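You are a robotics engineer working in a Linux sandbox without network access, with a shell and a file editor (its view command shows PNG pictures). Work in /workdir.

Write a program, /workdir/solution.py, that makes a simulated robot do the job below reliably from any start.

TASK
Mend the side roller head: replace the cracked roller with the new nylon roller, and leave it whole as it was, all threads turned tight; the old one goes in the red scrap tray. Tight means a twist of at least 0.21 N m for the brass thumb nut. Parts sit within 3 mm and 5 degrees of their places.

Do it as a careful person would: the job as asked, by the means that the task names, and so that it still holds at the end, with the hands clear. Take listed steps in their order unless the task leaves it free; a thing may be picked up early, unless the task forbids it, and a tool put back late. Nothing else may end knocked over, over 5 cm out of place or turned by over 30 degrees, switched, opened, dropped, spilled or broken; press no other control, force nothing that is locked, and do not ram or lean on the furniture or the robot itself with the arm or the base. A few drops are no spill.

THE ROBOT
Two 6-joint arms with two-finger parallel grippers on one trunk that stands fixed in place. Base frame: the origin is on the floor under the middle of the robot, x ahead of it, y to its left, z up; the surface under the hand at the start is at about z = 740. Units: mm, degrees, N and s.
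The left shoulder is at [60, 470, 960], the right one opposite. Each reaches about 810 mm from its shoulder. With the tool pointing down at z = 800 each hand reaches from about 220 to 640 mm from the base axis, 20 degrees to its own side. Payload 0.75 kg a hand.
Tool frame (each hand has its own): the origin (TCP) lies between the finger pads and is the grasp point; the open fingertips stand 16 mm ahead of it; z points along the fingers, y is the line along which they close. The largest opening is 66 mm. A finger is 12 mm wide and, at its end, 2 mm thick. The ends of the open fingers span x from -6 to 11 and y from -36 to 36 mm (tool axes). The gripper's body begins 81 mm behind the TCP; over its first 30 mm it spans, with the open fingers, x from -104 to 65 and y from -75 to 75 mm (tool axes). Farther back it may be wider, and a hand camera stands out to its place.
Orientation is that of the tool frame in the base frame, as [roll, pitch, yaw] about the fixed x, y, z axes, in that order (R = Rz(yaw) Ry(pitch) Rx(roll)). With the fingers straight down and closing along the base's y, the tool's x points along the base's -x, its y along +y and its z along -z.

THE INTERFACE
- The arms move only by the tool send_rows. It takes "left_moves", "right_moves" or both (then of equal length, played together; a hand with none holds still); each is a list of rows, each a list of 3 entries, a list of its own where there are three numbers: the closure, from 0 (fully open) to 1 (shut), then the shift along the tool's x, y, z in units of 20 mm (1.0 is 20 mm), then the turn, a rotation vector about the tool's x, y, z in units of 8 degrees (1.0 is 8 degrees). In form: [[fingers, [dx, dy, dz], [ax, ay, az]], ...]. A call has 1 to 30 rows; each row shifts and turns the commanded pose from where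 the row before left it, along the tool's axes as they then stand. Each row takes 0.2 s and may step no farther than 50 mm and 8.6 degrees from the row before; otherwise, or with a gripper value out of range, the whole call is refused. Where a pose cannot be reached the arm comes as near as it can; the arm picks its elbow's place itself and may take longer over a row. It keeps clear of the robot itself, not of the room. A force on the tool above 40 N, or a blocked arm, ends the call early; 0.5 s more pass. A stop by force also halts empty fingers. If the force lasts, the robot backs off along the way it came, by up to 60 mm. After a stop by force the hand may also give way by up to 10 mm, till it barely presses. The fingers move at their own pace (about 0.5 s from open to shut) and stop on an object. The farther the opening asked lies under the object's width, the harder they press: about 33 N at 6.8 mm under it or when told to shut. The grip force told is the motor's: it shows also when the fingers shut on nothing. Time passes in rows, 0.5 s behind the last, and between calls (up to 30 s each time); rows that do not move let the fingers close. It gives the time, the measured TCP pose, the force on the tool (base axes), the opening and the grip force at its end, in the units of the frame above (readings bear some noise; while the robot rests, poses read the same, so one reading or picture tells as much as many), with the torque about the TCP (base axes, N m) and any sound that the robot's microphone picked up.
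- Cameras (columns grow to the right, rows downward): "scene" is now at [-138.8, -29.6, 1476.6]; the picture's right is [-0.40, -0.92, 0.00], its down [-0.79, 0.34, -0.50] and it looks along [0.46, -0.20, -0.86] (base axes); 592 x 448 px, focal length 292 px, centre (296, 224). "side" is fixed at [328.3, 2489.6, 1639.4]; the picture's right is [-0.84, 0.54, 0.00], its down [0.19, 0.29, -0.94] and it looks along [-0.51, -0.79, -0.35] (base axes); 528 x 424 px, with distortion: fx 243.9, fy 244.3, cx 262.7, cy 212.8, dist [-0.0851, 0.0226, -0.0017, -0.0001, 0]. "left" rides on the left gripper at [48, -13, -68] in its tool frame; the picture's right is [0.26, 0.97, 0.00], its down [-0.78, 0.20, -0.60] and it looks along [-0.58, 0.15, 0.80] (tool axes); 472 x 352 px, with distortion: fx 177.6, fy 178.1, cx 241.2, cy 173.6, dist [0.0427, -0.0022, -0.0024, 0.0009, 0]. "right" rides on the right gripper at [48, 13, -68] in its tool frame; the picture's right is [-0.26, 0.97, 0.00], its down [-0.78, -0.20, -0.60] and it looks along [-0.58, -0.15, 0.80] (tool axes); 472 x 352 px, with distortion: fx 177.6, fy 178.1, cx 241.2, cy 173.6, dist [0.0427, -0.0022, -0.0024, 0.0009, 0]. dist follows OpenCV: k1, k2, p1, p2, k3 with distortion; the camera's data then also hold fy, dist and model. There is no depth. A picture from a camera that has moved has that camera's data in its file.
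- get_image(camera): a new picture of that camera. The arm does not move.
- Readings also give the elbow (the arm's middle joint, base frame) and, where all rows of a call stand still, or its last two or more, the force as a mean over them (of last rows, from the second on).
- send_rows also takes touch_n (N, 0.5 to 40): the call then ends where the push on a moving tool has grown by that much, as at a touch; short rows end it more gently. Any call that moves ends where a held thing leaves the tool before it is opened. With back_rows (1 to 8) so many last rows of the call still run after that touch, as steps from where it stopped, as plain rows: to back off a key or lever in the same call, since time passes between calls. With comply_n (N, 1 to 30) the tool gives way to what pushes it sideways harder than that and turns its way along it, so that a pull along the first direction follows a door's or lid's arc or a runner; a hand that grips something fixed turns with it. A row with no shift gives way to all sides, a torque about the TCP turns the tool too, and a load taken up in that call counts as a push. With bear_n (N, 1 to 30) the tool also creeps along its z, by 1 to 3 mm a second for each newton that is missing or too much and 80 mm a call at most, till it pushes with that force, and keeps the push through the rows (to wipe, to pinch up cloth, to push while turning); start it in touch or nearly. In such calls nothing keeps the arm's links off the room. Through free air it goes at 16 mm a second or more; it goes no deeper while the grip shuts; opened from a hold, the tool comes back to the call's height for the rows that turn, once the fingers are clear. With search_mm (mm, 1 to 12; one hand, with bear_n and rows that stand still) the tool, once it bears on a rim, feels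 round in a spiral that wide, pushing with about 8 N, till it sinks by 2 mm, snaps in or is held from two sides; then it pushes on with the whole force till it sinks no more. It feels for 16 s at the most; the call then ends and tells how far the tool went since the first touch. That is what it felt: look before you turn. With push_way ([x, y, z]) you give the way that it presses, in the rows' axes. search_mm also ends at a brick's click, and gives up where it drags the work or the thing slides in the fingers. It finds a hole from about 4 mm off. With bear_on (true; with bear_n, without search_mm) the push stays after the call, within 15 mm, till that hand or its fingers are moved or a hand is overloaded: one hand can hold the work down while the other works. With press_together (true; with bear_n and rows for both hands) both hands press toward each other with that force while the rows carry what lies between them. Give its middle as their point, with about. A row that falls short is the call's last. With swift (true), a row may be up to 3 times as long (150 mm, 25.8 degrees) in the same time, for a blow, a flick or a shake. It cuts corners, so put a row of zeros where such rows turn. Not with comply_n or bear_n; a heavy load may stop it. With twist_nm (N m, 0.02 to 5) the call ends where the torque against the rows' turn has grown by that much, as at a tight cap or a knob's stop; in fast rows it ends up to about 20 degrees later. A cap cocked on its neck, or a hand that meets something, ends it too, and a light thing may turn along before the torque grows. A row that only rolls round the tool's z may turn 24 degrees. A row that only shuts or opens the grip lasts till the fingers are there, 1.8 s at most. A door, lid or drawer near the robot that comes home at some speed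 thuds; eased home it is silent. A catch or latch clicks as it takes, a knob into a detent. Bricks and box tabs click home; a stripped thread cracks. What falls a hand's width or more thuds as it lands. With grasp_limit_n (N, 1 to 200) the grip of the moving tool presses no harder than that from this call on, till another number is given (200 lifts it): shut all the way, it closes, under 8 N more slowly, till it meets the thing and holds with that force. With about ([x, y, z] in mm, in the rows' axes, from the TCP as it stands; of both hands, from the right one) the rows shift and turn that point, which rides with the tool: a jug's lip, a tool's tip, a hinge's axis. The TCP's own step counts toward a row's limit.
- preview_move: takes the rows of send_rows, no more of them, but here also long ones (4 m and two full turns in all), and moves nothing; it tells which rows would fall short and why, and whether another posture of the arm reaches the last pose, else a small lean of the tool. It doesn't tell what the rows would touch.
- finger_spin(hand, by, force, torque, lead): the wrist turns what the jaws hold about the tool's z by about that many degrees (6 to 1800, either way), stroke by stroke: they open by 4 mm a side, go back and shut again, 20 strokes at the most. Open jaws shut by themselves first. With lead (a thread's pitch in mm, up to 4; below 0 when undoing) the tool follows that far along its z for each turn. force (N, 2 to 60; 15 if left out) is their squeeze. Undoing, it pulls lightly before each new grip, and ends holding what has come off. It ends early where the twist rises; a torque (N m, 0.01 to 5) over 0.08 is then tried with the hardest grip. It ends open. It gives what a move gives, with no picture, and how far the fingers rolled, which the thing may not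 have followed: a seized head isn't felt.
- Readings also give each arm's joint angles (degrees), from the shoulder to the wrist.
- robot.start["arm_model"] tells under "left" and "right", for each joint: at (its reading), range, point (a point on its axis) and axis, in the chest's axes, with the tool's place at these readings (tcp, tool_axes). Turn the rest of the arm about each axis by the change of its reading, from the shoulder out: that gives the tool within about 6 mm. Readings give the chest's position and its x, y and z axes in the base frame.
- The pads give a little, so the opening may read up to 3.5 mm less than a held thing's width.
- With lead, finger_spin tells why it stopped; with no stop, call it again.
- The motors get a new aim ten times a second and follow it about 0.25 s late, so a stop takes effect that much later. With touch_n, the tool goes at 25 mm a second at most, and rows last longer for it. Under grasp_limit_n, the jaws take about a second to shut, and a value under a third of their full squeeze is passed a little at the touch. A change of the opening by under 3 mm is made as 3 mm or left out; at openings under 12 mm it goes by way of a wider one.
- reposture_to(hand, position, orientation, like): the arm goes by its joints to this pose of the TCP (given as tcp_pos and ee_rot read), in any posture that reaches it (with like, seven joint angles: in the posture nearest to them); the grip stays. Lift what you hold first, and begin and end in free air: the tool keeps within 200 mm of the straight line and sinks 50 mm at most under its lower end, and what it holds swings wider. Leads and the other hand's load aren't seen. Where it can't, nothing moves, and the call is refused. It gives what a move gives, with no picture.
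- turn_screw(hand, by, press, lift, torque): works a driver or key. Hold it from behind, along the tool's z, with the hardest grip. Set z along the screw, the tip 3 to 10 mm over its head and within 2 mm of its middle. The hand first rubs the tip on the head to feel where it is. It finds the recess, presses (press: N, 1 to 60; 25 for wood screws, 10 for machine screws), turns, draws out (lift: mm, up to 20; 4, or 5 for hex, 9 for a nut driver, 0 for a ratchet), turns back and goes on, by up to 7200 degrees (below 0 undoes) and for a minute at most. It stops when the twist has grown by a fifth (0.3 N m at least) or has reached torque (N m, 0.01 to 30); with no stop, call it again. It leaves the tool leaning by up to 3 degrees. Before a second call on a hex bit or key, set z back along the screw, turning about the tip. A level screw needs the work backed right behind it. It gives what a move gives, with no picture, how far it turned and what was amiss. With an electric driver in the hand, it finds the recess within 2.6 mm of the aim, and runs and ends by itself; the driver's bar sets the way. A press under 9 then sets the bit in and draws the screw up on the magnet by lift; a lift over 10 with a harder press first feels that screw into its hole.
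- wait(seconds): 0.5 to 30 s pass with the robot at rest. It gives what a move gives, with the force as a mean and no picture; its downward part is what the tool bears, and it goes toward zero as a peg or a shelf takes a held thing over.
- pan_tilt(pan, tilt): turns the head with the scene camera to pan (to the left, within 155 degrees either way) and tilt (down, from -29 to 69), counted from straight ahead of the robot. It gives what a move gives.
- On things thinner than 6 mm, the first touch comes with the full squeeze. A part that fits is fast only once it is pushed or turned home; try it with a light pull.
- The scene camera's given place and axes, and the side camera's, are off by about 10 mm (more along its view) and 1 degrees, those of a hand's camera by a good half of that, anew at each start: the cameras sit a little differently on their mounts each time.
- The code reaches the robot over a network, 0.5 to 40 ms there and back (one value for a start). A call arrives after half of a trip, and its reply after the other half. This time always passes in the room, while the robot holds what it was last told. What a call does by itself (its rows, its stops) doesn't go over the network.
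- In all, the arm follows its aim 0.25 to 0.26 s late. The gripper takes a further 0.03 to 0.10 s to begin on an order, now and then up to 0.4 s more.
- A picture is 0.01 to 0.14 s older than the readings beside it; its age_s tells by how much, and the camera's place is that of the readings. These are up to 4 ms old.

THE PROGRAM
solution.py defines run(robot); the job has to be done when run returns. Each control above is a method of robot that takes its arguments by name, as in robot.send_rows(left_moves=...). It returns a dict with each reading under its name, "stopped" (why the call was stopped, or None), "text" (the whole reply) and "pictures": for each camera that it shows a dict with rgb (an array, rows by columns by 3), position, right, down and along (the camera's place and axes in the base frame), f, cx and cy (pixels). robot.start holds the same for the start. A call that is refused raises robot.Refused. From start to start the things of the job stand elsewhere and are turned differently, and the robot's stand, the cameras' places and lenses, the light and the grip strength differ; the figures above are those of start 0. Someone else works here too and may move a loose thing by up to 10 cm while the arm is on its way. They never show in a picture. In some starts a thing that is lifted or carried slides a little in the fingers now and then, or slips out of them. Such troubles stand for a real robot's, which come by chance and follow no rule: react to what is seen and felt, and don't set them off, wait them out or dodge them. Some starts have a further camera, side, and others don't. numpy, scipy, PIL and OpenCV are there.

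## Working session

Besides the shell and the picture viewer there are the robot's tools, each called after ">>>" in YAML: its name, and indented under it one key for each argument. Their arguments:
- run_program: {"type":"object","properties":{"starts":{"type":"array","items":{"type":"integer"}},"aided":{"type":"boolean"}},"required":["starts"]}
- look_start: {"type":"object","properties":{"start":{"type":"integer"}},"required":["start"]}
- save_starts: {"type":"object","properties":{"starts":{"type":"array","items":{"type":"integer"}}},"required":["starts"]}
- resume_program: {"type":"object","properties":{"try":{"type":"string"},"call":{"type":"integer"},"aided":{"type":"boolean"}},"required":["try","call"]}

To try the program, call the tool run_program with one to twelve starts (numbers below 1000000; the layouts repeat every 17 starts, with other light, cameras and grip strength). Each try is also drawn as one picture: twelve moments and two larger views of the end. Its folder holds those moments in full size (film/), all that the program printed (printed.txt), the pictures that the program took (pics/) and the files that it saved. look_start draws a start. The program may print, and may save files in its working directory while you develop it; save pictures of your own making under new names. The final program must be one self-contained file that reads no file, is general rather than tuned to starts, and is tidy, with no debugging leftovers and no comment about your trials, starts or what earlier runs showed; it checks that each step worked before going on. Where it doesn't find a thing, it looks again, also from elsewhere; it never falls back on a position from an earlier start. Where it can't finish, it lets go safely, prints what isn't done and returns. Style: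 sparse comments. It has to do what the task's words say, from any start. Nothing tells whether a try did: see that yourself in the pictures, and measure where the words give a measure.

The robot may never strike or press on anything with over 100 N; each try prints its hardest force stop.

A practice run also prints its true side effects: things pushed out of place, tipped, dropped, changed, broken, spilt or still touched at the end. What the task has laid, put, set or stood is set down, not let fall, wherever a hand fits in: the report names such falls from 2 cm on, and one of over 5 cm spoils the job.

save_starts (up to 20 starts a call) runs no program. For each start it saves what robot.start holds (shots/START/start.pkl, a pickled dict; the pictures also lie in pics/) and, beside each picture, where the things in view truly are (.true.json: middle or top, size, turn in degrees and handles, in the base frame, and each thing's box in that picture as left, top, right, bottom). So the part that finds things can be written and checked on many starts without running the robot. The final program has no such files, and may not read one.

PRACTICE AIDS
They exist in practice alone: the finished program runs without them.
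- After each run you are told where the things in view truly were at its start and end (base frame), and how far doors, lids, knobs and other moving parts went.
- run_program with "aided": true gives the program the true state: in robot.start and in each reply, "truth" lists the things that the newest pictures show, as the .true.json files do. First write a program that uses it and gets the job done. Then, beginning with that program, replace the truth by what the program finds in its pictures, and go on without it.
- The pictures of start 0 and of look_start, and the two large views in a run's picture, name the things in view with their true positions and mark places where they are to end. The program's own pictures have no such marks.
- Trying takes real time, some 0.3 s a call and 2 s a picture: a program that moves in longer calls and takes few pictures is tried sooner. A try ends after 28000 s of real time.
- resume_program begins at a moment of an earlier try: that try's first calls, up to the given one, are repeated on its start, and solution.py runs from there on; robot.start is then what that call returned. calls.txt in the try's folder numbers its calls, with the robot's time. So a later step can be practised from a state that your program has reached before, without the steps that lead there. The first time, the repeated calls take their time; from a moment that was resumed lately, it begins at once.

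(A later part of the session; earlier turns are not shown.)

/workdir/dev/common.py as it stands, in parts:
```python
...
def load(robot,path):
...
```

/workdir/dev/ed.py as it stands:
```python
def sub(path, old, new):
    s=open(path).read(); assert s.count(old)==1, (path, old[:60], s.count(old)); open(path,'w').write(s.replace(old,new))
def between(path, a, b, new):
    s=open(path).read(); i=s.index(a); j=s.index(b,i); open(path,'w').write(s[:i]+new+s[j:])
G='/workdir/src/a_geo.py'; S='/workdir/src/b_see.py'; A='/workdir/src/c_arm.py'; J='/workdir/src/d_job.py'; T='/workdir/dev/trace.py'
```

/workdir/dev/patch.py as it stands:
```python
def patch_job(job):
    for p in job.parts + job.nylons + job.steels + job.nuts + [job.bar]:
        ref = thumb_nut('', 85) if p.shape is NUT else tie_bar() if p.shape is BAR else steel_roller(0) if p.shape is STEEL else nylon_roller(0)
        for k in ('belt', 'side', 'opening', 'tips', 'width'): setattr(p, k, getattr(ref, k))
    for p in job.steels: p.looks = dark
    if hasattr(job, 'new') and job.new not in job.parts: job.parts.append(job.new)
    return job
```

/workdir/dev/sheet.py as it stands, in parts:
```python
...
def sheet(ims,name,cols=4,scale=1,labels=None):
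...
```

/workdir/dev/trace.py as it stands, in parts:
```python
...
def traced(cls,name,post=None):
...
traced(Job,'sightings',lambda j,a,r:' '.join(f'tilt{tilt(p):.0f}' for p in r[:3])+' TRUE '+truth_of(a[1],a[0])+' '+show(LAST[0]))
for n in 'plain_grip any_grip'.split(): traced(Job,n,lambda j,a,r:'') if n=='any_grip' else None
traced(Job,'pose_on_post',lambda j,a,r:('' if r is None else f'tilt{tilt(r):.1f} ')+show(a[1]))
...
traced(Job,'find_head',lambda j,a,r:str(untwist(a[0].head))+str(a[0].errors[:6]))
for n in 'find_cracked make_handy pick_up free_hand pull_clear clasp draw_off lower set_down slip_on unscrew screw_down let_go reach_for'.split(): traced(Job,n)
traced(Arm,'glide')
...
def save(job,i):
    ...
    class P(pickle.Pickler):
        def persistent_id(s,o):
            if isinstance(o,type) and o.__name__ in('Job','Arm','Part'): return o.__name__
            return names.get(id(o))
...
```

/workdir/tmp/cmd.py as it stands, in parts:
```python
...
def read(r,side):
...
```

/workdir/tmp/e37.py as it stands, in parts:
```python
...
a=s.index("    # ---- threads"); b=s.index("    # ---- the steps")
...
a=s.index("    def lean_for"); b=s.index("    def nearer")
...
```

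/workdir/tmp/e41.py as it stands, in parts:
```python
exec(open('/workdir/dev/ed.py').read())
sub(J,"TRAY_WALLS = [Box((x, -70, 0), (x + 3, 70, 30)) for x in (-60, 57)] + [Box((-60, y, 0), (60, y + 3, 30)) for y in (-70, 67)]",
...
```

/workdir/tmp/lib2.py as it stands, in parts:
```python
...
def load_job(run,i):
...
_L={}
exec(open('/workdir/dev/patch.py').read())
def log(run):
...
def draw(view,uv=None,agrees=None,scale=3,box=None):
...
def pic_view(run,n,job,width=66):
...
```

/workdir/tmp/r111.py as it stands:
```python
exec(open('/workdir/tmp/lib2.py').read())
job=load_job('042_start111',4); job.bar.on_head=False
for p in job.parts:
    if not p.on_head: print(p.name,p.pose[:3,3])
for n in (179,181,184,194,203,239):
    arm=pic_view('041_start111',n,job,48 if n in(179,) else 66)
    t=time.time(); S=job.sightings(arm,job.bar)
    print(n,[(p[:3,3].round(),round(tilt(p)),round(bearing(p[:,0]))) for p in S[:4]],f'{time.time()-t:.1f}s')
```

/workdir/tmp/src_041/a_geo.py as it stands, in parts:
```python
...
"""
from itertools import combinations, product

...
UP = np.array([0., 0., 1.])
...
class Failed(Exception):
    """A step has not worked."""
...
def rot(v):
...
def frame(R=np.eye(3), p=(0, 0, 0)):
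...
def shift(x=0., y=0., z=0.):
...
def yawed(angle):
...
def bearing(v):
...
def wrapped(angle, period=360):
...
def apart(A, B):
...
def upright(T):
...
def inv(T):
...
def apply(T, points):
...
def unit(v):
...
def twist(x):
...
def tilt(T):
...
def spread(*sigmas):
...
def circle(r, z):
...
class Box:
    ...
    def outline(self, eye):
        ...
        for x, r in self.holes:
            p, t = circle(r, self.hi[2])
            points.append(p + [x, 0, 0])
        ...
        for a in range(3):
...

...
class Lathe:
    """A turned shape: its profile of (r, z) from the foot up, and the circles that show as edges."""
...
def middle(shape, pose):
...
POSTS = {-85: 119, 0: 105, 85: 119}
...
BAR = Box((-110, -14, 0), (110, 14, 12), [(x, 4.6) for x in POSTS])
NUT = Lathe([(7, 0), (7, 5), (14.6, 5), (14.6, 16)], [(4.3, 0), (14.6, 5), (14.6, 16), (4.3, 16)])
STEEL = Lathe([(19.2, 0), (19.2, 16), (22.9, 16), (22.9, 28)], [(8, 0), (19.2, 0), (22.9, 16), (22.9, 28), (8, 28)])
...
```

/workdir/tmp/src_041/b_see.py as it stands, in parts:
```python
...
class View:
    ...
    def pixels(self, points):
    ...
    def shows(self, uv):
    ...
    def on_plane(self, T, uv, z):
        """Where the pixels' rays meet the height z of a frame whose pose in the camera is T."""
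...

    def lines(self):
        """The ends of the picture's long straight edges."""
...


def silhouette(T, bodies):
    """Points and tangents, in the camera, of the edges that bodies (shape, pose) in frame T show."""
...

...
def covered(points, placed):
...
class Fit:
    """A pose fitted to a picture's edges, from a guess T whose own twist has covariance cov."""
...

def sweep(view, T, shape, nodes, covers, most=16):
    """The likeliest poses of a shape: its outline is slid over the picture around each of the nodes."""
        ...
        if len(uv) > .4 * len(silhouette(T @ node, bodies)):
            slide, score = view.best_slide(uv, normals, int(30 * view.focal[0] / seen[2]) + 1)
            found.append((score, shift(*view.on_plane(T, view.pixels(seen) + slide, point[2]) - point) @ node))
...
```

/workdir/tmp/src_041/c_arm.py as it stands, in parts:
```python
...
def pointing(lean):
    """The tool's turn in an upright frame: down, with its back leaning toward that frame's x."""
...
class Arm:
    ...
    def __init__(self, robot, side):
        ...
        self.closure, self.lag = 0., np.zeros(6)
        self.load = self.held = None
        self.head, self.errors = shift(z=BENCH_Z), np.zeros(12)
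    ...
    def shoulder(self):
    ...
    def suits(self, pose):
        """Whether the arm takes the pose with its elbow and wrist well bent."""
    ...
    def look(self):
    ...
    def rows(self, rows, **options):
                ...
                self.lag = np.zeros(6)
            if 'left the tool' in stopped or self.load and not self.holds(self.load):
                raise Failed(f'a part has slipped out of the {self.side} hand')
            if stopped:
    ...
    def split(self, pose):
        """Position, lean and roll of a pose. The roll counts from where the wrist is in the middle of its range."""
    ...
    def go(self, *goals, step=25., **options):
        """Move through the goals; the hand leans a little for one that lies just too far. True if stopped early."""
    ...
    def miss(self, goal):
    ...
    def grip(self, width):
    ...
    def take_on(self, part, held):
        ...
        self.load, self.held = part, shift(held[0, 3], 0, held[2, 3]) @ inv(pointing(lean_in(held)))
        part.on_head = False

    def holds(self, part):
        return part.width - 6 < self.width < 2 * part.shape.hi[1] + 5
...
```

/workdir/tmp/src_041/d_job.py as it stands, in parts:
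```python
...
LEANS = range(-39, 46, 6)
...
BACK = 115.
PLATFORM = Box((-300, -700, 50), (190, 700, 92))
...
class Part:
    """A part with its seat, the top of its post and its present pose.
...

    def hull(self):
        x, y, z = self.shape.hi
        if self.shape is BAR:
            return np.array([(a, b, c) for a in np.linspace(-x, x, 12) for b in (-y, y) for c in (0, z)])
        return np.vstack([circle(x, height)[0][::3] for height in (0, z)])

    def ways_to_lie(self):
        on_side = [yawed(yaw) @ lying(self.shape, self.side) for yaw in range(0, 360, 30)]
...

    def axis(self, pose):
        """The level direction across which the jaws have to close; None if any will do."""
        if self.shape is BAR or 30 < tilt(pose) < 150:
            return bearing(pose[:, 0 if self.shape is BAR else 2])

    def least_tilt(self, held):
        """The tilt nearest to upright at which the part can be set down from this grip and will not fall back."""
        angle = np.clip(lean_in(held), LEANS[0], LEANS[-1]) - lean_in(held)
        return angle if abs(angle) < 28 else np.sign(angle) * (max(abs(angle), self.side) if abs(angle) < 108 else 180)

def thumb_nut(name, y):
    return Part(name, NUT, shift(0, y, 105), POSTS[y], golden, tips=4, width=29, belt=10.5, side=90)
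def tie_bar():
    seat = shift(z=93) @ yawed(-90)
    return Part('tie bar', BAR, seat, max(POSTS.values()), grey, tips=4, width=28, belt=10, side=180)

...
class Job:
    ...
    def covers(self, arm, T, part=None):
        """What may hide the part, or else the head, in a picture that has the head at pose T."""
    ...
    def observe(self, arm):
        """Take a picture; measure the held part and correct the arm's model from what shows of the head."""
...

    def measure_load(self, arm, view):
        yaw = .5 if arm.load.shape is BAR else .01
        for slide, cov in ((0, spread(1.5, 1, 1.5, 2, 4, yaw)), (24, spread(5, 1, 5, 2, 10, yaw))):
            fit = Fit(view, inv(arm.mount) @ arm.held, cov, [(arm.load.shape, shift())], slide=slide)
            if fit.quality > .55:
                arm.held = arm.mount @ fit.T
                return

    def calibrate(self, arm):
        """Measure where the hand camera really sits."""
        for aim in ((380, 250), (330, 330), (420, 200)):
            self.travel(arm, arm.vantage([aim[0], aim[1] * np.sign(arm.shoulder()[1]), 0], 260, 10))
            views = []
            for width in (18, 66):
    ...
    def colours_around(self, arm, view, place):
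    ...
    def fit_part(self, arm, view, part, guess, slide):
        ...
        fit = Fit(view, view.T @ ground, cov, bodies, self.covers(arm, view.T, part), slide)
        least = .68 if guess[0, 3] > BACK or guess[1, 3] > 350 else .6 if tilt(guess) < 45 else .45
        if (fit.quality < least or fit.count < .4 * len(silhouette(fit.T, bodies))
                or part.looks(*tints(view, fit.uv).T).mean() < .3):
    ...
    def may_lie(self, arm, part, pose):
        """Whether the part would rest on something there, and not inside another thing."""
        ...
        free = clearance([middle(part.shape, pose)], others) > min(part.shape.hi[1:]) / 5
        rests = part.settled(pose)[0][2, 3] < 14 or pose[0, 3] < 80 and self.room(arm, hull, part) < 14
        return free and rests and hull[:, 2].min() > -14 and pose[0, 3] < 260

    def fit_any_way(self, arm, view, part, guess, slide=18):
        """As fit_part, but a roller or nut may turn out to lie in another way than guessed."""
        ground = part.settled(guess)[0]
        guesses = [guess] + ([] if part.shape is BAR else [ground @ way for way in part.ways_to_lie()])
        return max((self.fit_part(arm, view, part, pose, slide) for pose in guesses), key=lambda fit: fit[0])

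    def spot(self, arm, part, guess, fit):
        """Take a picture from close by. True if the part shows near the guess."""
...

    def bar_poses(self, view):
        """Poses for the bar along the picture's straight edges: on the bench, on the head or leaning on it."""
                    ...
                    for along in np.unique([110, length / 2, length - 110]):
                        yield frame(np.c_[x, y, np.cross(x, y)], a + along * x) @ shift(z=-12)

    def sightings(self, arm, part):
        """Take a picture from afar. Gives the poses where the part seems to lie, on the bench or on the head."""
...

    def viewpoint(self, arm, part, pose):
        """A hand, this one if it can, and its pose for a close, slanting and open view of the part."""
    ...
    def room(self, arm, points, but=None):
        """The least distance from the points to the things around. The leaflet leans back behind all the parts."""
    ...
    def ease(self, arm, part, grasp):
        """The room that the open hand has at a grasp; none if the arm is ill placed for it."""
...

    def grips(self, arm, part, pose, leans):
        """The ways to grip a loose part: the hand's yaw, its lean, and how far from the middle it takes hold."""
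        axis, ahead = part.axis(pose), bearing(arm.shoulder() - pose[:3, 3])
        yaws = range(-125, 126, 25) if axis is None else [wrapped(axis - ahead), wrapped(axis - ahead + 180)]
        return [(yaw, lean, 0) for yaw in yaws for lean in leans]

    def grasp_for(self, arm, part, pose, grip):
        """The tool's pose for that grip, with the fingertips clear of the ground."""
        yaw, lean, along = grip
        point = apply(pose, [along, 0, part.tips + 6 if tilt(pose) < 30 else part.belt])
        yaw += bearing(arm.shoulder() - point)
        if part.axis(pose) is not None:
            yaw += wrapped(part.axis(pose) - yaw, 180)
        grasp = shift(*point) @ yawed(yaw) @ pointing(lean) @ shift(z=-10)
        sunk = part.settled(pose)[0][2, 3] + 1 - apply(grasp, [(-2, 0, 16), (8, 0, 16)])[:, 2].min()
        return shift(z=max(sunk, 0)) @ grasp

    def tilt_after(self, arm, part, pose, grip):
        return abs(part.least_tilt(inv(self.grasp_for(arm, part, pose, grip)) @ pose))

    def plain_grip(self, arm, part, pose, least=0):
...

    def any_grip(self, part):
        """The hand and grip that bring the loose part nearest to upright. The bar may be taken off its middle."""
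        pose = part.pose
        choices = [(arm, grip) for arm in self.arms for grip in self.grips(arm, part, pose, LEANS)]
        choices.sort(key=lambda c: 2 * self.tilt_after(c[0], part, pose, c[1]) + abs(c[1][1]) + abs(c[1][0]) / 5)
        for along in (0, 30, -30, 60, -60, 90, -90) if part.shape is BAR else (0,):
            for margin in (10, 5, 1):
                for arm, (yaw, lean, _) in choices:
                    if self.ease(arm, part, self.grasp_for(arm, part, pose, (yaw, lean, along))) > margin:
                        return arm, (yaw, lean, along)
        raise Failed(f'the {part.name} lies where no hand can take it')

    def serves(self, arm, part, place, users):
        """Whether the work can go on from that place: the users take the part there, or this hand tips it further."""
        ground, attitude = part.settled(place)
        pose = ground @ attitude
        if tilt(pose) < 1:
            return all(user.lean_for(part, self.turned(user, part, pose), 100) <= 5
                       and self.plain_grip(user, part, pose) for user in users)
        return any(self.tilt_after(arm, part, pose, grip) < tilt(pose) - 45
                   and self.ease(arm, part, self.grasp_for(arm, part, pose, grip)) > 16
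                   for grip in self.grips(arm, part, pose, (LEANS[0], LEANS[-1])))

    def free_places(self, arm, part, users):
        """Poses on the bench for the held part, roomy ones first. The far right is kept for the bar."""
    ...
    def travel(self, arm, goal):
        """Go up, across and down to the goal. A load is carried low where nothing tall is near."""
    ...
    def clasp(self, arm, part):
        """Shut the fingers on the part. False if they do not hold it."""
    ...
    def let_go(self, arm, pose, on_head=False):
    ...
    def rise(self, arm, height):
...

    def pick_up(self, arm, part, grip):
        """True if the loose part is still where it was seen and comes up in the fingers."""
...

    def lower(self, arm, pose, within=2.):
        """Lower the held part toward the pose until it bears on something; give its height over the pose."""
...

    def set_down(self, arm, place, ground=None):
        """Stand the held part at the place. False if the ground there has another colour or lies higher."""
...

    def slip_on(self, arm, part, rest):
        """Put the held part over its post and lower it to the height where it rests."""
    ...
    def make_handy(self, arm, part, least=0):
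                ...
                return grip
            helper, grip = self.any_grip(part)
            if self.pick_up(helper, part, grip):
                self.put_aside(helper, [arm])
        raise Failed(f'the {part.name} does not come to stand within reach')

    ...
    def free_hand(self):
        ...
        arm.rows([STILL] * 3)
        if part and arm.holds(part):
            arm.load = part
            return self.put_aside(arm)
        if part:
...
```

```bash
cd /workdir; cat > tmp/e1.py <<'E'
exec(open('/workdir/dev/ed.py').read())
sub(G,"p, t = circle(r, self.hi[2])","p, t = circle(r, self.hi[2] * (eye[2] > 0))")
sub(G,"NUT = Lathe(","ON_EDGE = frame(rot([90, 0, 0]), (0, 6, 14))\nNUT = Lathe(")
between(J,"    def hull(self):","    def ways_to_lie",'''    def hull(self):
        return np.vstack([circle(self.shape.hi[0], height)[0][::3] for height in (0, self.shape.hi[2])])

''')
between(J,"    def axis(self, pose):","    def least_tilt",'''    def axis(self, pose):
        """The level direction across which the jaws have to close; None if any will do."""
        return bearing(pose[:, 2]) if 30 < tilt(pose) < 150 else None

    def on_edge(self, pose):
        return False

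''')
sub(J,"def thumb_nut(name, y):",'''class Bar(Part):
    """A long part that lies flat or stands on its edge."""

    def hull(self):
        x, y, z = self.shape.hi
        return np.array([(a, b, c) for a in np.linspace(-x, x, 12) for b in (-y, y) for c in (0, z)])

    def ways_to_lie(self):
        return [shift(), ON_EDGE]

    def settled(self, pose):
        attitude = ON_EDGE if self.on_edge(pose) else shift()
        return shift(*middle(self.shape, pose - attitude)) @ yawed(self.axis(pose)), attitude

    def axis(self, pose):
        return bearing(pose[:, 0])

    def on_edge(self, pose):
        return pose[2, 1] > .7


def thumb_nut(name, y):''')
sub(J,"return Part('tie bar'","return Bar('tie bar'")
between(J,"    def measure_load","    def calibrate",'''    def measure_load(self, arm, view):
        """Look for the held part where it was, then where it may have slid or tipped to."""
        yaw = .5 if arm.load.shape is BAR else .01
        slid = [twist([0, 0, z, roll, 0, 0]) @ arm.held for z in (0, 10) for roll in (0, -25, 25)]
        for guesses, slide, cov in (([arm.held], 0, spread(1.5, 1, 1.5, 2, 4, yaw)),
                                    (slid, 24, spread(5, 2, 5, 6, 10, yaw))):
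            fit = max((Fit(view, inv(arm.mount) @ guess, cov, [(arm.load.shape, shift())], slide=slide)
                       for guess in guesses), key=lambda fit: fit.quality)
            if fit.quality > .55:
                arm.held = arm.mount @ fit.T
                return

''')
sub(J,"        least = .68 if guess[0, 3] > BACK or guess[1, 3] > 350 else .6 if tilt(guess) < 45 else .45\n",
"        least = .6 if tilt(guess) < 45 or part.shape is BAR else .45\n        least = .68 if guess[0, 3] > BACK or guess[1, 3] > 350 else least\n")
sub(J,"""        rests = part.settled(pose)[0][2, 3] < 14 or pose[0, 3] < 80 and self.room(arm, hull, part) < 14
""","""        raised = hull[hull[:, 2] > hull[:, 2].mean() - 25]
        rests = part.settled(pose)[0][2, 3] < 14 or pose[0, 3] < 80 and self.room(arm, raised, part) < 14
""")
sub(J,'''        """As fit_part, but a roller or nut may turn out to lie in another way than guessed."""
        ground = part.settled(guess)[0]
        guesses = [guess] + ([] if part.shape is BAR else [ground @ way for way in part.ways_to_lie()])
''','''        """As fit_part, but the part may turn out to lie in another way than guessed."""
        guesses = [guess] + [part.settled(guess)[0] @ way for way in part.ways_to_lie()]
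''')
sub(J,'''                        yield frame(np.c_[x, y, np.cross(x, y)], a + along * x) @ shift(z=-12)
''','''                        pose = frame(np.c_[x, y, np.cross(x, y)], a + along * x) @ shift(z=-12)
                        yield from [pose] + [pose @ ON_EDGE] * (max(heights) == 12)
''')
# planning
between(J,"    def grips(self","    def tilt_after",'''    def grips(self, arm, part, pose, leans):
        """The hand's yaws and leans with which a loose part can be lifted; none under the platform or on edge."""
        if part.on_edge(pose) or apply(arm.head @ pose, part.hull())[:, 0].min() < PLATFORM.hi[0] + 5:
            return []
        axis, ahead = part.axis(pose), bearing(arm.shoulder() - pose[:3, 3])
        yaws = range(-125, 126, 25) if axis is None else [wrapped(axis - ahead), wrapped(axis - ahead + 180)]
        return list(product(yaws, leans))

    def grasp_for(self, arm, part, pose, grip):
        """The tool's pose for that grip, with the fingertips clear of the ground."""
        yaw, lean = grip
        point = apply(pose, [0, 0, part.tips + 6 if tilt(pose) < 30 else part.belt])
        yaw += bearing(arm.shoulder() - point)
        if part.axis(pose) is not None:
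            yaw += wrapped(part.axis(pose) - yaw, 180)
        grasp = shift(*point) @ yawed(yaw) @ pointing(lean) @ shift(z=-10)
        sunk = part.settled(pose)[0][2, 3] + 1 - apply(grasp, [(-2, 0, 16), (8, 0, 16)])[:, 2].min()
        return shift(z=max(sunk, 0)) @ grasp

''')
between(J,"    def any_grip(self","    def serves",'''    def any_grip(self, part):
        """The hand and grip that bring the loose part nearest to upright; None if it cannot be lifted."""
        pose = part.pose
        choices = [(arm, grip) for arm in self.arms for grip in self.grips(arm, part, pose, LEANS)]
        choices.sort(key=lambda c: 2 * self.tilt_after(c[0], part, pose, c[1]) + abs(c[1][1]) + abs(c[1][0]) / 5)
        return next(((arm, grip) for margin in (10, 5) for arm, grip in choices
                     if self.ease(arm, part, self.grasp_for(arm, part, pose, grip)) > margin), None)

    def any_hold(self, part):
        """A hand and a way to get its fingers around the part, if only askew or off its middle."""
        turns = range(0, 360, 180 if part.shape is BAR else 30)
        alongs = range(-90, 91, 30) if part.shape is BAR else (0,)
        holds = product(alongs, [(part.axis(part.pose) or 0) + turn for turn in turns], range(-54, 55, 9))
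        holds = sorted(holds, key=lambda hold: abs(hold[0]) / 3 + abs(hold[2]))
        for margin in (10, 5, 1):
            for hold, arm in product(holds, self.arms):
                grasp = part.hold_for(part.pose, *hold)
                if self.ease(arm, part, grasp) > margin and arm.suits(grasp @ shift(z=-55)):
                    return arm, hold
        raise Failed(f'the {part.name} lies where no hand can take it')

''')
sub(J,'''    def hull(self):
        return np.vstack([circle''','''    def hold_for(self, pose, along, yaw, lean):
        """The tool's pose for shoving the part. What stands on edge is pushed at its top."""
        x, y, z = middle(self.shape, pose @ shift(along))
        return shift(x, y, max(z + 12 * self.on_edge(pose), 12)) @ yawed(yaw) @ pointing(lean) @ shift(z=-10)

    def hull(self):
        return np.vstack([circle''')
between(J,"    def pick_up(self","    def lower(self",'''    def close_in(self, arm, part, plan, back):
        """Bring the open fingers around a loose part, from so far back. The plan gives the grasp for its pose.

        False if the part is not where it was seen, or if something is in the way."""
        before = part.pose
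        self.travel(arm, shift(*back) @ plan(before))
        arm.grip(part.opening)
        if not self.spot(arm, part, before, self.fit_part) or apart(before, part.pose) > 12:
            return False
        grasp = plan(part.pose)
        arm.go(shift(*back / 2) @ grasp, step=8, lead=1)
        arm.go(grasp, step=5, lead=1, touch_n=12)
        return arm.miss(grasp)[2] > -5

    def pick_up(self, arm, part, grip):
        """True if the loose part comes up in the fingers."""
        if not (self.close_in(arm, part, lambda pose: self.grasp_for(arm, part, pose, grip), 40 * UP)
                and self.clasp(arm, part)):
            return False
        pose = arm.pose() @ arm.held
        for _ in range(3):
            arm.go(shift(z=30) @ (upright(pose) if part.shape is BAR else pose) @ inv(arm.held), step=10)
            if (arm.pose() @ arm.held)[2, 3] > pose[2, 3] + 10:
                self.observe(arm)
                return True
        self.let_go(arm, pose)
        return False

    def shove(self, part):
        """Slide a part along the bench to where there is most room. One on edge is pushed over by an open finger."""
        arm, hold = self.any_hold(part)
        back = -55 * part.hold_for(part.pose, *hold)[:3, 2]
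        if self.close_in(arm, part, lambda pose: part.hold_for(pose, *hold), back):
            grasp = arm.pose()

            def room_after(way):
                moves = [shift(*way * far) for far in (15, 30, 45, 60)]
                return sum(min(self.ease(arm, part, move @ grasp),
                               self.room(arm, apply(move @ part.pose, part.hull()), part)) for move in moves)

            if part.on_edge(part.pose):
                move = shift(*45 * max(grasp[:3, 1], -grasp[:3, 1], key=room_after))
            else:
                move = shift(*60 * max(circle(1, 0)[0], key=room_after))
                arm.grip(0)
            arm.go(move @ grasp, step=6, lead=1, touch_n=15)
            part.pose = shift(*(arm.pose() - grasp)[:2, 3]) @ part.pose
            arm.grip(part.opening)
        arm.go(shift(*back) @ arm.pose(), step=10)

''')
between(J,"    def set_down(self","    def slip_on",'''    def set_down(self, arm, place, ground=None, slack=9):
        """Stand the held part at the place. False if the ground there has another colour or lies higher."""
        self.travel(arm, shift(z=45) @ place @ inv(arm.held))
        view = self.observe(arm)
        if ground and ground(*self.colours_around(arm, view, place).T).mean() < .85:
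            return False
        arm.go(shift(z=6 + slack) @ place @ inv(arm.held), step=10)
        if self.lower(arm, place, 4) > slack:
            self.rise(arm, 30)
            return False
        self.let_go(arm, arm.pose() @ arm.held)
        self.rise(arm, 45)
        return True

    def put_aside(self, arm, users=()):
        """A part that touches down early at one place after another hangs lower in the fingers than thought."""
        part = arm.load
        taken = []
        for place in self.free_places(arm, part, users):
            if any(apart(place, other) < 50 for other in taken):
                continue
            if self.set_down(arm, place, slack=9 + 8 * len(taken)):
                return
            taken.append(place)
        raise Failed(f'there is no room on the bench for the {part.name}')

''')
sub(J,'''            helper, grip = self.any_grip(part)
            if self.pick_up(helper, part, grip):
                self.put_aside(helper, [arm])
''','''            helper, grip = self.any_grip(part) or (None, None)
            if helper is None:
                self.shove(part)
            elif self.pick_up(helper, part, grip):
                self.put_aside(helper, [arm])
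''')
sub(J,'''        if part and arm.holds(part):
            arm.load = part
''','''        if part and arm.pinches():
            arm.load, arm.pinch = part, arm.width
''')
sub(A,"self.load = self.held = None","self.load = self.held = self.pinch = None")
sub(A,"self.load and not self.holds(self.load):\n                raise Failed(f'a part has slipped out of the {self.side} hand')","self.load and self.width < self.pinch - 7:\n                raise Failed(f'a part has slipped in the {self.side} hand')")
sub(A,"        part.on_head = False\n","        self.pinch, part.on_head = self.width, False\n")
sub(A,"    def holds(self, part):","    def pinches(self):\n        return self.width > 66 * (1 - self.closure) + 4\n\n    def holds(self, part):")
sub(T,"free_hand pull_clear clasp","free_hand shove close_in clasp")
sub(T,"for n in 'plain_grip any_grip'.split(): traced(Job,n,lambda j,a,r:'') if n=='any_grip' else None","for n in 'any_hold any_grip'.split(): traced(Job,n,lambda j,a,r:'')")
sub(T,"('Job','Arm','Part')","('Job','Arm','Part','Bar')")
sub('/workdir/dev/patch.py',"    for p in job.steels: p.looks = dark\n","    for p in job.steels: p.looks = dark\n    job.bar.__class__ = Bar\n    for a in job.arms: a.__dict__.setdefault('pinch', a.width)\n")
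E
python tmp/e1.py && python tmp/r111.py && python tmp/r106.py | tail -3; grep -n "def middle" -A2 src/a_geo.py
```

```text
tie bar [ 0.  0. 93.]
right thumb nut [-125.61 -120.87    3.15]
left thumb nut [-109.46  200.55    1.22]
new nylon roller [-153.26   98.4     0.67]
179 [(array([-132.,  -75.,   -1.]), 0, 93), (array([-135.,   -3.,    0.]), 0, 93), (array([-150.,  -76.,   13.]), 90, 93), (array([-133.,  -50.,   -1.]), 0, 93)] 7.3s
181 [(array([-138.,  -89.,   29.]), 90, 93), (array([-131.,  -89.,   -0.]), 0, 93), (array([-137.,  -89.,   13.]), 90, 93)] 5.4s
184 [(array([-148., -105.,   14.]), 90, 94), (array([-150.,  -68.,   15.]), 90, 93), (array([-149.,  -82.,   15.]), 90, 93), (array([-146., -147.,   12.]), 90, 93)] 5.4s
194 [(array([100., -59.,  13.]), 90, 95)] 5.1s
203 [(array([ 36., -90.,  83.]), 47, 5), (array([106., -56.,   8.]), 90, 97)] 6.0s
239 [] 3.6s
228 24 0.73 135 [ 0.13  0.58  0.81  2.16 -0.01 -0.  ]
[(np.float64(0.73), 0, 0), (np.float64(0.73), 8, 0), (np.float64(0.36), 0, 25), (np.float64(0.28), 8, 25), (np.float64(0.25), 16, 25), (np.float64(0.23), 16, 0), (np.float64(0.22), 0, -25), (np.float64(0.22), 8, -25), (np.float64(0.22), 16, -25)]
    [ 0.13  0.57  0.81  2.16 -0.01 -0.  ]
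210:def middle(shape, pose):
211-    return apply(pose, (shape.lo + shape.hi) / 2)
212-
```

```bash
cd /workdir; cat > tmp/r111.py <<'E'
exec(open('/workdir/tmp/lib2.py').read())
job=load_job('042_start111',4); job.bar.on_head=False
ims=[]; ob=job.observe; last=[0]
job.observe=lambda arm:last.__setitem__(0,ob(arm)) or last[0]
for n in (179,181,184,194,203,239):
    arm=pic_view('041_start111',n,job,48 if n<217 else 66)
    t=time.time(); S=job.sightings(arm,job.bar); v=last[0]
    out=[]
    for p in S[:4]:
        f=Fit(v,v.T@p,spread(*[.1]*6),[(BAR,shift())],job.covers(arm,v.T,job.bar),reaches=(2,)); out.append(f)
    print(n,v.anchored,[(middle(BAR,p).round(),round(tilt(p)),round(bearing(p[:,0])),round(f.quality,2),round(f.evidence)) for p,f in zip(S,out)],f'{time.time()-t:.1f}s')
    ims.append(draw(v,out[0].uv,out[0].agrees,2,(0,0,472,260)) if out else draw(v,None,None,2,(0,0,472,260)))
cv2.imwrite('tmp/sheet.png',np.vstack([np.hstack(ims[i:i+2]) for i in (0,2,4)])[...,::-1])
E
python tmp/r111.py
```

```text
179 True [(array([-132.,  -75.,    5.]), 0, 93, np.float64(0.7), 1643), (array([-135.,   -3.,    6.]), 0, 93, np.float64(0.63), 1307), (array([-144.,  -76.,   13.]), 90, 93, np.float64(0.6), 1342), (array([-133.,  -50.,    5.]), 0, 93, np.float64(0.65), 1335)] 8.1s
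181 True [(array([ 219., -122.,   18.]), 90, 97, np.float64(0.54), 3830), (array([-131.,  -88.,   13.]), 90, 93, np.float64(0.74), 3589), (array([-131.,  -88.,    6.]), 0, 93, np.float64(0.72), 3276), (array([-132.,  -96.,   31.]), 90, 93, np.float64(0.66), 2648)] 5.1s
184 True [(array([-142.,  -90.,   13.]), 90, 93, np.float64(0.66), 2356), (array([-144.,  -71.,   15.]), 90, 93, np.float64(0.4), 894), (array([-140., -142.,   12.]), 90, 93, np.float64(0.64), 2018), (array([-146.,  -16.,   16.]), 90, 93, np.float64(0.55), 1664)] 5.5s
194 True [] 6.2s
203 True [(array([ 41., -89.,  86.]), 47, 5, np.float64(0.73), 8297), (array([111., -32.,   8.]), 90, 94, np.float64(0.65), 3643)] 5.4s
239 True [] 3.2s
```

View /workdir/tmp/sheet.png

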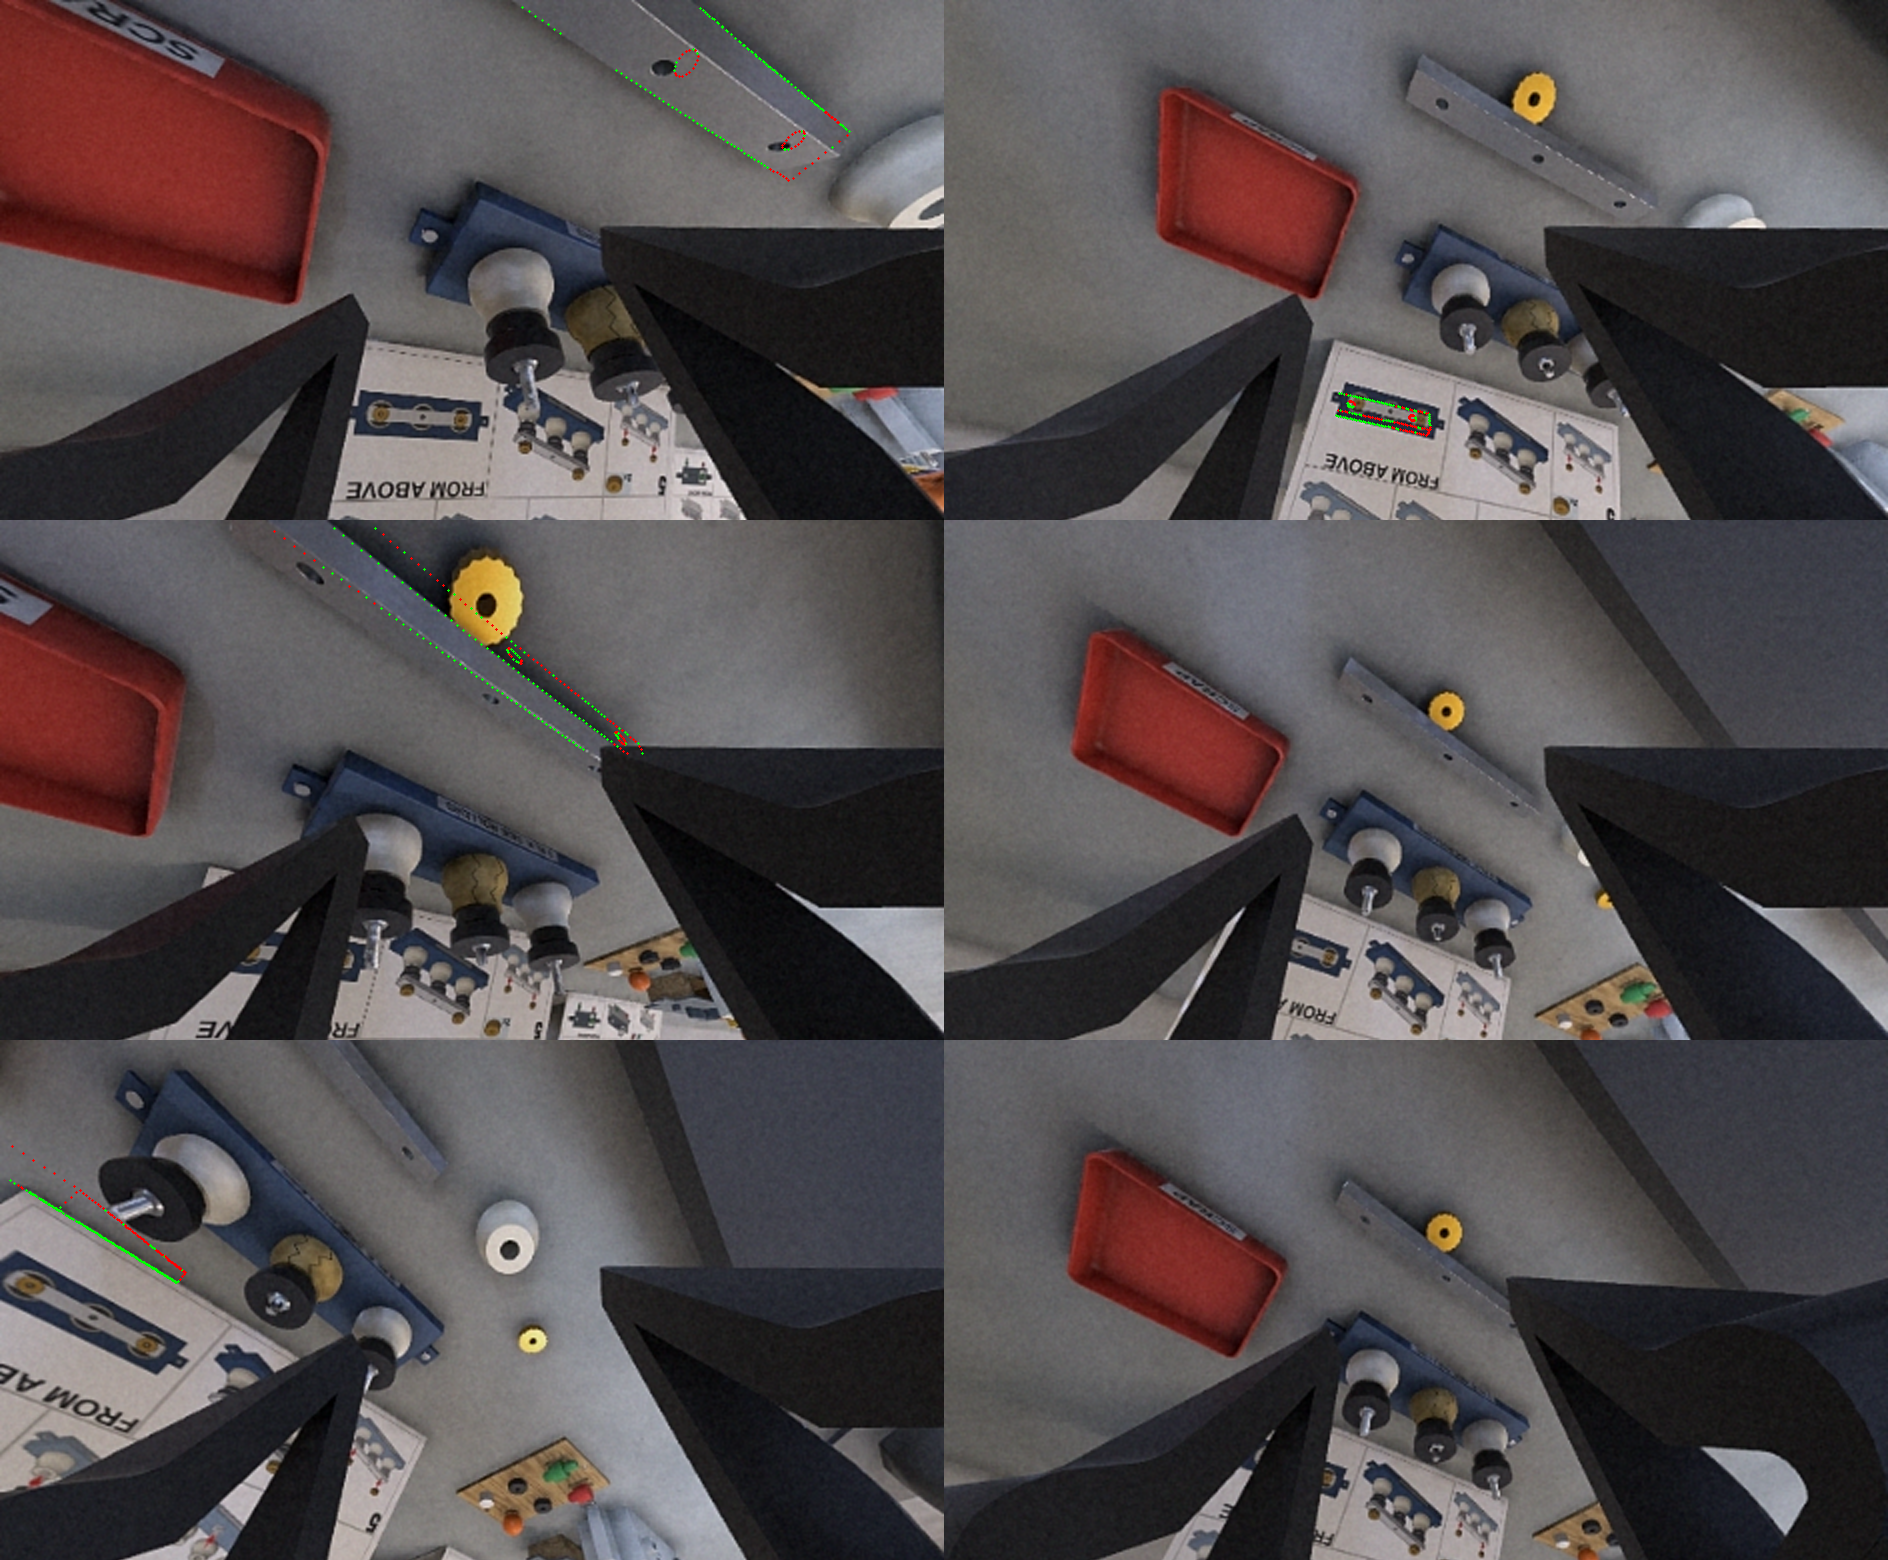

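```bash
cd /workdir; grep -l "sightings . tie bar" runs/*/out.txt | tr '\n' ' '; echo; for f in $(grep -l "sightings . tie bar" runs/*/out.txt); do echo $f $(grep -c "sightings . tie bar" $f) $(grep "sightings . tie bar" $f | head -1 | grep -o "TRUE [^h]*" | cut -c1-60); done; python - <<'E'
exec(open('/workdir/tmp/lib2.py').read())
L=log('042_start111'); t=[r.get('truth') for n,k,r in L if r.get('truth')][60]; t=t if isinstance(t,list) else t['things']
print([a for a in t if 'bar' in a['name']])
E
cat > tmp/sp.py <<'E'
exec(open('/workdir/tmp/lib2.py').read())
def specks(v):
    light=v.image.mean(2)
    around=cv2.morphologyEx(light,cv2.MORPH_CLOSE,cv2.getStructuringElement(cv2.MORPH_ELLIPSE,(17,17)))
    n,labels,stats,centres=cv2.connectedComponentsWithStats(((light<.8*around)&~v.hidden).astype(np.uint8))
    return centres[(stats[:,4]>=3)&(stats[:,2:4].max(1)<22)]
if __name__=='__main__':
    job=load_job('042_start111',4); job.bar.on_head=False; ims=[]
    for n in (179,181,184,194,203,239):
        arm=pic_view('041_start111',n,job,48 if n<217 else 66); v=arm.look(); S=specks(v); im=draw(v,None,None,1)
        for u in S: cv2.circle(im,tuple(u.round().astype(int).tolist()),7,(0,255,0),1)
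        ims.append(im); print(n,len(S))
    cv2.imwrite('tmp/sheet.png',np.vstack([np.hstack(ims[i:i+3]) for i in (0,3)])[...,::-1])
E
python tmp/sp.py
```

```text
runs/032_start3/out.txt runs/035_start5/out.txt runs/037_start27/out.txt runs/037_start29/out.txt runs/037_start33/out.txt runs/040_start45/out.txt 
runs/032_start3/out.txt 1 TRUE [ -6. -0. 115.]t8 part q0.86 n160 x[-0.9 -1.1 0.6 -2.
runs/035_start5/out.txt 1 TRUE [-104. -340. 6.]t0 part q0.74 n305 x[ 1.8 3. 0.8
runs/037_start27/out.txt 1 TRUE [-193. -245. 8.]t0 part q0.97 n305 x[ 0.9 0. 0.1
runs/037_start29/out.txt 1 TRUE [ -4. 6. 115.]t8 part q0.86 n147 x[ -0.1 -0.5 0.6
runs/037_start33/out.txt 1 TRUE [-175. -240. 8.]t0 part q0.91 n140 x[-0.9 -0.5 -1.1
runs/040_start45/out.txt 1 TRUE [ -97. -231. 4.]t0 part q0.74 n297 x[ 0.8 -1.5 0.6
[{'name': 'tie bar', 'centre': [450.0, -20.0, 839.0], 'size': [220.0, 28.0, 12.0], 'yaw': -90.0, 'tilt': 0, 'foot_top_z': [833.0, 845.0]}]
179 60
181 51
184 64
194 56
203 66
239 75
```

View /workdir/tmp/sheet.png

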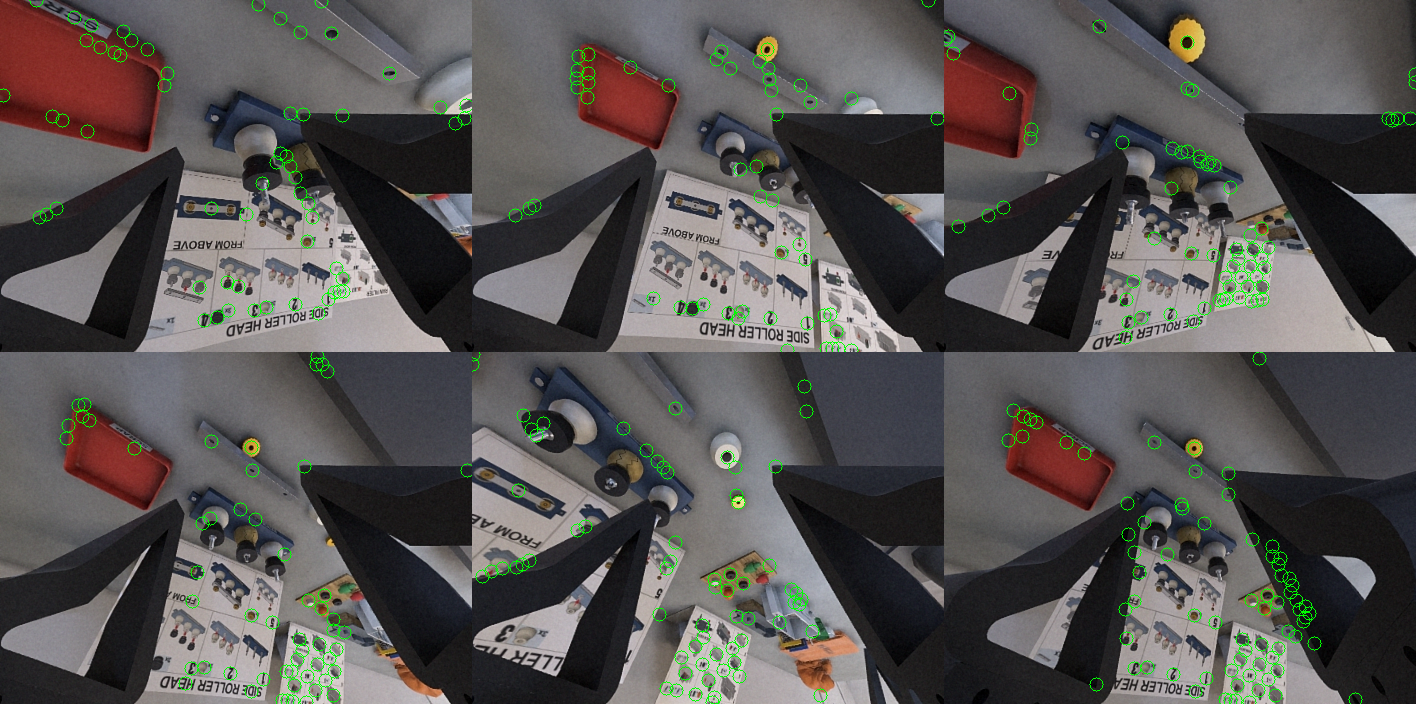

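```bash
cd /workdir; cat > tmp/e2.py <<'E'
exec(open('/workdir/dev/ed.py').read())
between(S,"    def lines(self):","def silhouette",'''    @cached_property
    def specks(self):
        """The pixels of small dark spots. The lesser curvature of the brightness tells them from lines."""
        dips = []
        for size in (1.2, 2.4, 4.8):
            soft = cv2.GaussianBlur(np.log(self.image.mean(2) + 10), (0, 0), size)
            xx, yy, xy = (cv2.Sobel(soft, -1, *order) / 4 for order in ((2, 0), (0, 2), (1, 1)))
            dips.append((xx + yy - np.hypot(xx - yy, 2 * xy)) * size ** 2)
        dip = np.max(dips, 0)
        return np.argwhere((dip == cv2.dilate(dip, np.ones((7, 7)))) & (dip > .05) & ~self.hidden)[:, ::-1]

    def holes_seen(self, T, covers):
        """For each hole of the bar, at pose T, that is in view: whether it shows as a speck."""
        points = apply(T, [(x, 0, BAR.hi[2] * (inv(T)[2, 3] > 0)) for x in POSTS])
        points = points[(points[:, 2] > 20) & self.shows(self.pixels(points)) & ~covered(points, covers)]
        near = np.linalg.norm(self.pixels(points)[:, None] - self.specks, axis=2).min(1, initial=99)
        return near < 1.5 + 3 * self.focal[0] / points[:, 2]


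''')
sub(G,"from itertools","from functools import cached_property\nfrom itertools")
sub(S,"def sweep(view, T, shape, nodes, covers, most=16):","def sweep(view, T, shape, nodes, covers, reach, most=16):")
sub(S,"int(30 * view.focal[0] / seen[2]) + 1","int(reach * view.focal[0] / seen[2]) + 1")
between(J,"    def bar_poses(self","    def viewpoint",'''    def bar_poses(self, arm, view):
        """Poses for the bar that lay its holes on dark specks: flat, on edge, leaning or on top of the head."""
        slopes = [(12 + 1.3 * abs(rise), rise) for rise in range(-60, 61, 12)]
        covers = self.covers(arm, view.T, self.bar)
        for height, rise in slopes + list(product((105, 120), (-24, -12, 0, 12, 24))):
            a, b = (view.on_plane(view.T, view.specks, z) for z in (height, height + rise))
            for i, j in np.argwhere((abs(np.linalg.norm(a[:, None] - b, axis=2) - 85) < 5) & (a[:, :1] < 200)):
                x = unit(b[j] - a[i])
                y = unit(np.cross(UP, x))
                face = frame(np.c_[x, y, np.cross(x, y)], a[i])
                on_edge = face @ shift(y=-6 * np.sign(inv(view.T @ face)[1, 3]), z=-height) @ ON_EDGE
                for pose in [face @ shift(z=-12)] + [on_edge] * (height == 12):
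                    seen = view.holes_seen(view.T @ pose, covers)
                    if seen.sum() > 1 and seen.all() and self.may_lie(arm, self.bar, pose):
                        yield pose

    def sightings(self, arm, part):
        """Take a picture. Gives the poses where the part seems to lie, on the bench or on the head."""
        view = self.observe(arm)
        if part.shape is BAR:
            nodes, reach = self.bar_poses(arm, view), 0
        else:
            places = [shift(x, y) for x in range(-300, 251, 50) for y in range(-600, 501, 50)]
            places += [shift(0, y, z) for y in range(-100, 101, 50) for z in (16, 64, 105)]
            nodes, reach = [place @ way for place in places for way in part.ways_to_lie()], 30
        nodes = [pose for pose in nodes if apart(pose, inv(view.T)) < 380]
        fits = [self.fit_any_way(arm, view, part, guess, reach // 5)
                for guess in sweep(view, view.T, part.shape, nodes, self.covers(arm, view.T, part), reach)]
        return [pose for evidence, pose in sorted(fits, key=lambda fit: -fit[0]) if evidence > 200]

''')
E
python tmp/e2.py; cat > tmp/sp.py <<'E'
exec(open('/workdir/tmp/lib2.py').read())
job=load_job('042_start111',4); job.bar.on_head=False; ims=[]
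for n in (179,181,184,194,203,239):
    arm=pic_view('041_start111',n,job,48 if n<217 else 66); v=job.observe(arm); S=v.specks; im=draw(v,None,None,1)
    for u in S: cv2.circle(im,tuple(u.round().astype(int).tolist()),7,(0,255,0),1)
    t=time.time(); P=list(job.bar_poses(arm,v)); t=time.time()-t
    ims.append(im); print(n,len(S),len(P),round(t,1),[(middle(BAR,p).round(),round(tilt(p))) for p in sweep(v,v.T,BAR,P,job.covers(arm,v.T,job.bar),0)[:4]])
cv2.imwrite('tmp/sheet.png',np.vstack([np.hstack(ims[i:i+3]) for i in (0,3)])[...,::-1])
E
python tmp/sp.py
```

```text
179 182 1392 23.4 [(array([  73., -133.,   99.]), 16), (array([  32., -102.,   69.]), 33), (array([67., -1., 99.]), 17), (array([ 39., -63.,  69.]), 34)]
181 155 355 7.6 [(array([-125.,  -86.,    6.]), 0), (array([-129.,    2.,    6.]), 0), (array([ 196., -132.,   14.]), 90), (array([-130.,   -7.,   22.]), 9)]
184 178 1827 31.0 [(array([ 79., 261.,  37.]), 17), (array([-61., -73.,  70.]), 36), (array([ 57., 268.,  37.]), 16), (array([-75.,  36., 114.]), 16)]
194 154 390 10.1 [(array([-126.,  -89.,    6.]), 0), (array([ 27., -63.,  86.]), 42), (array([-65.,  -8.,  86.]), 46), (array([-130.,  -87.,   22.]), 8)]
203 179 967 22.5 [(array([-63., -36.,  53.]), 24), (array([-50., -37.,  22.]), 8), (array([-44., -83.,   6.]), 0), (array([-52., -80.,  22.]), 8)]
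239 194 534 13.7 [(array([-64.,  -7.,  86.]), 45), (array([ 72., 103.,  69.]), 33), (array([-58., -17.,  37.]), 16), (array([-50.,  17.,  22.]), 8)]
```

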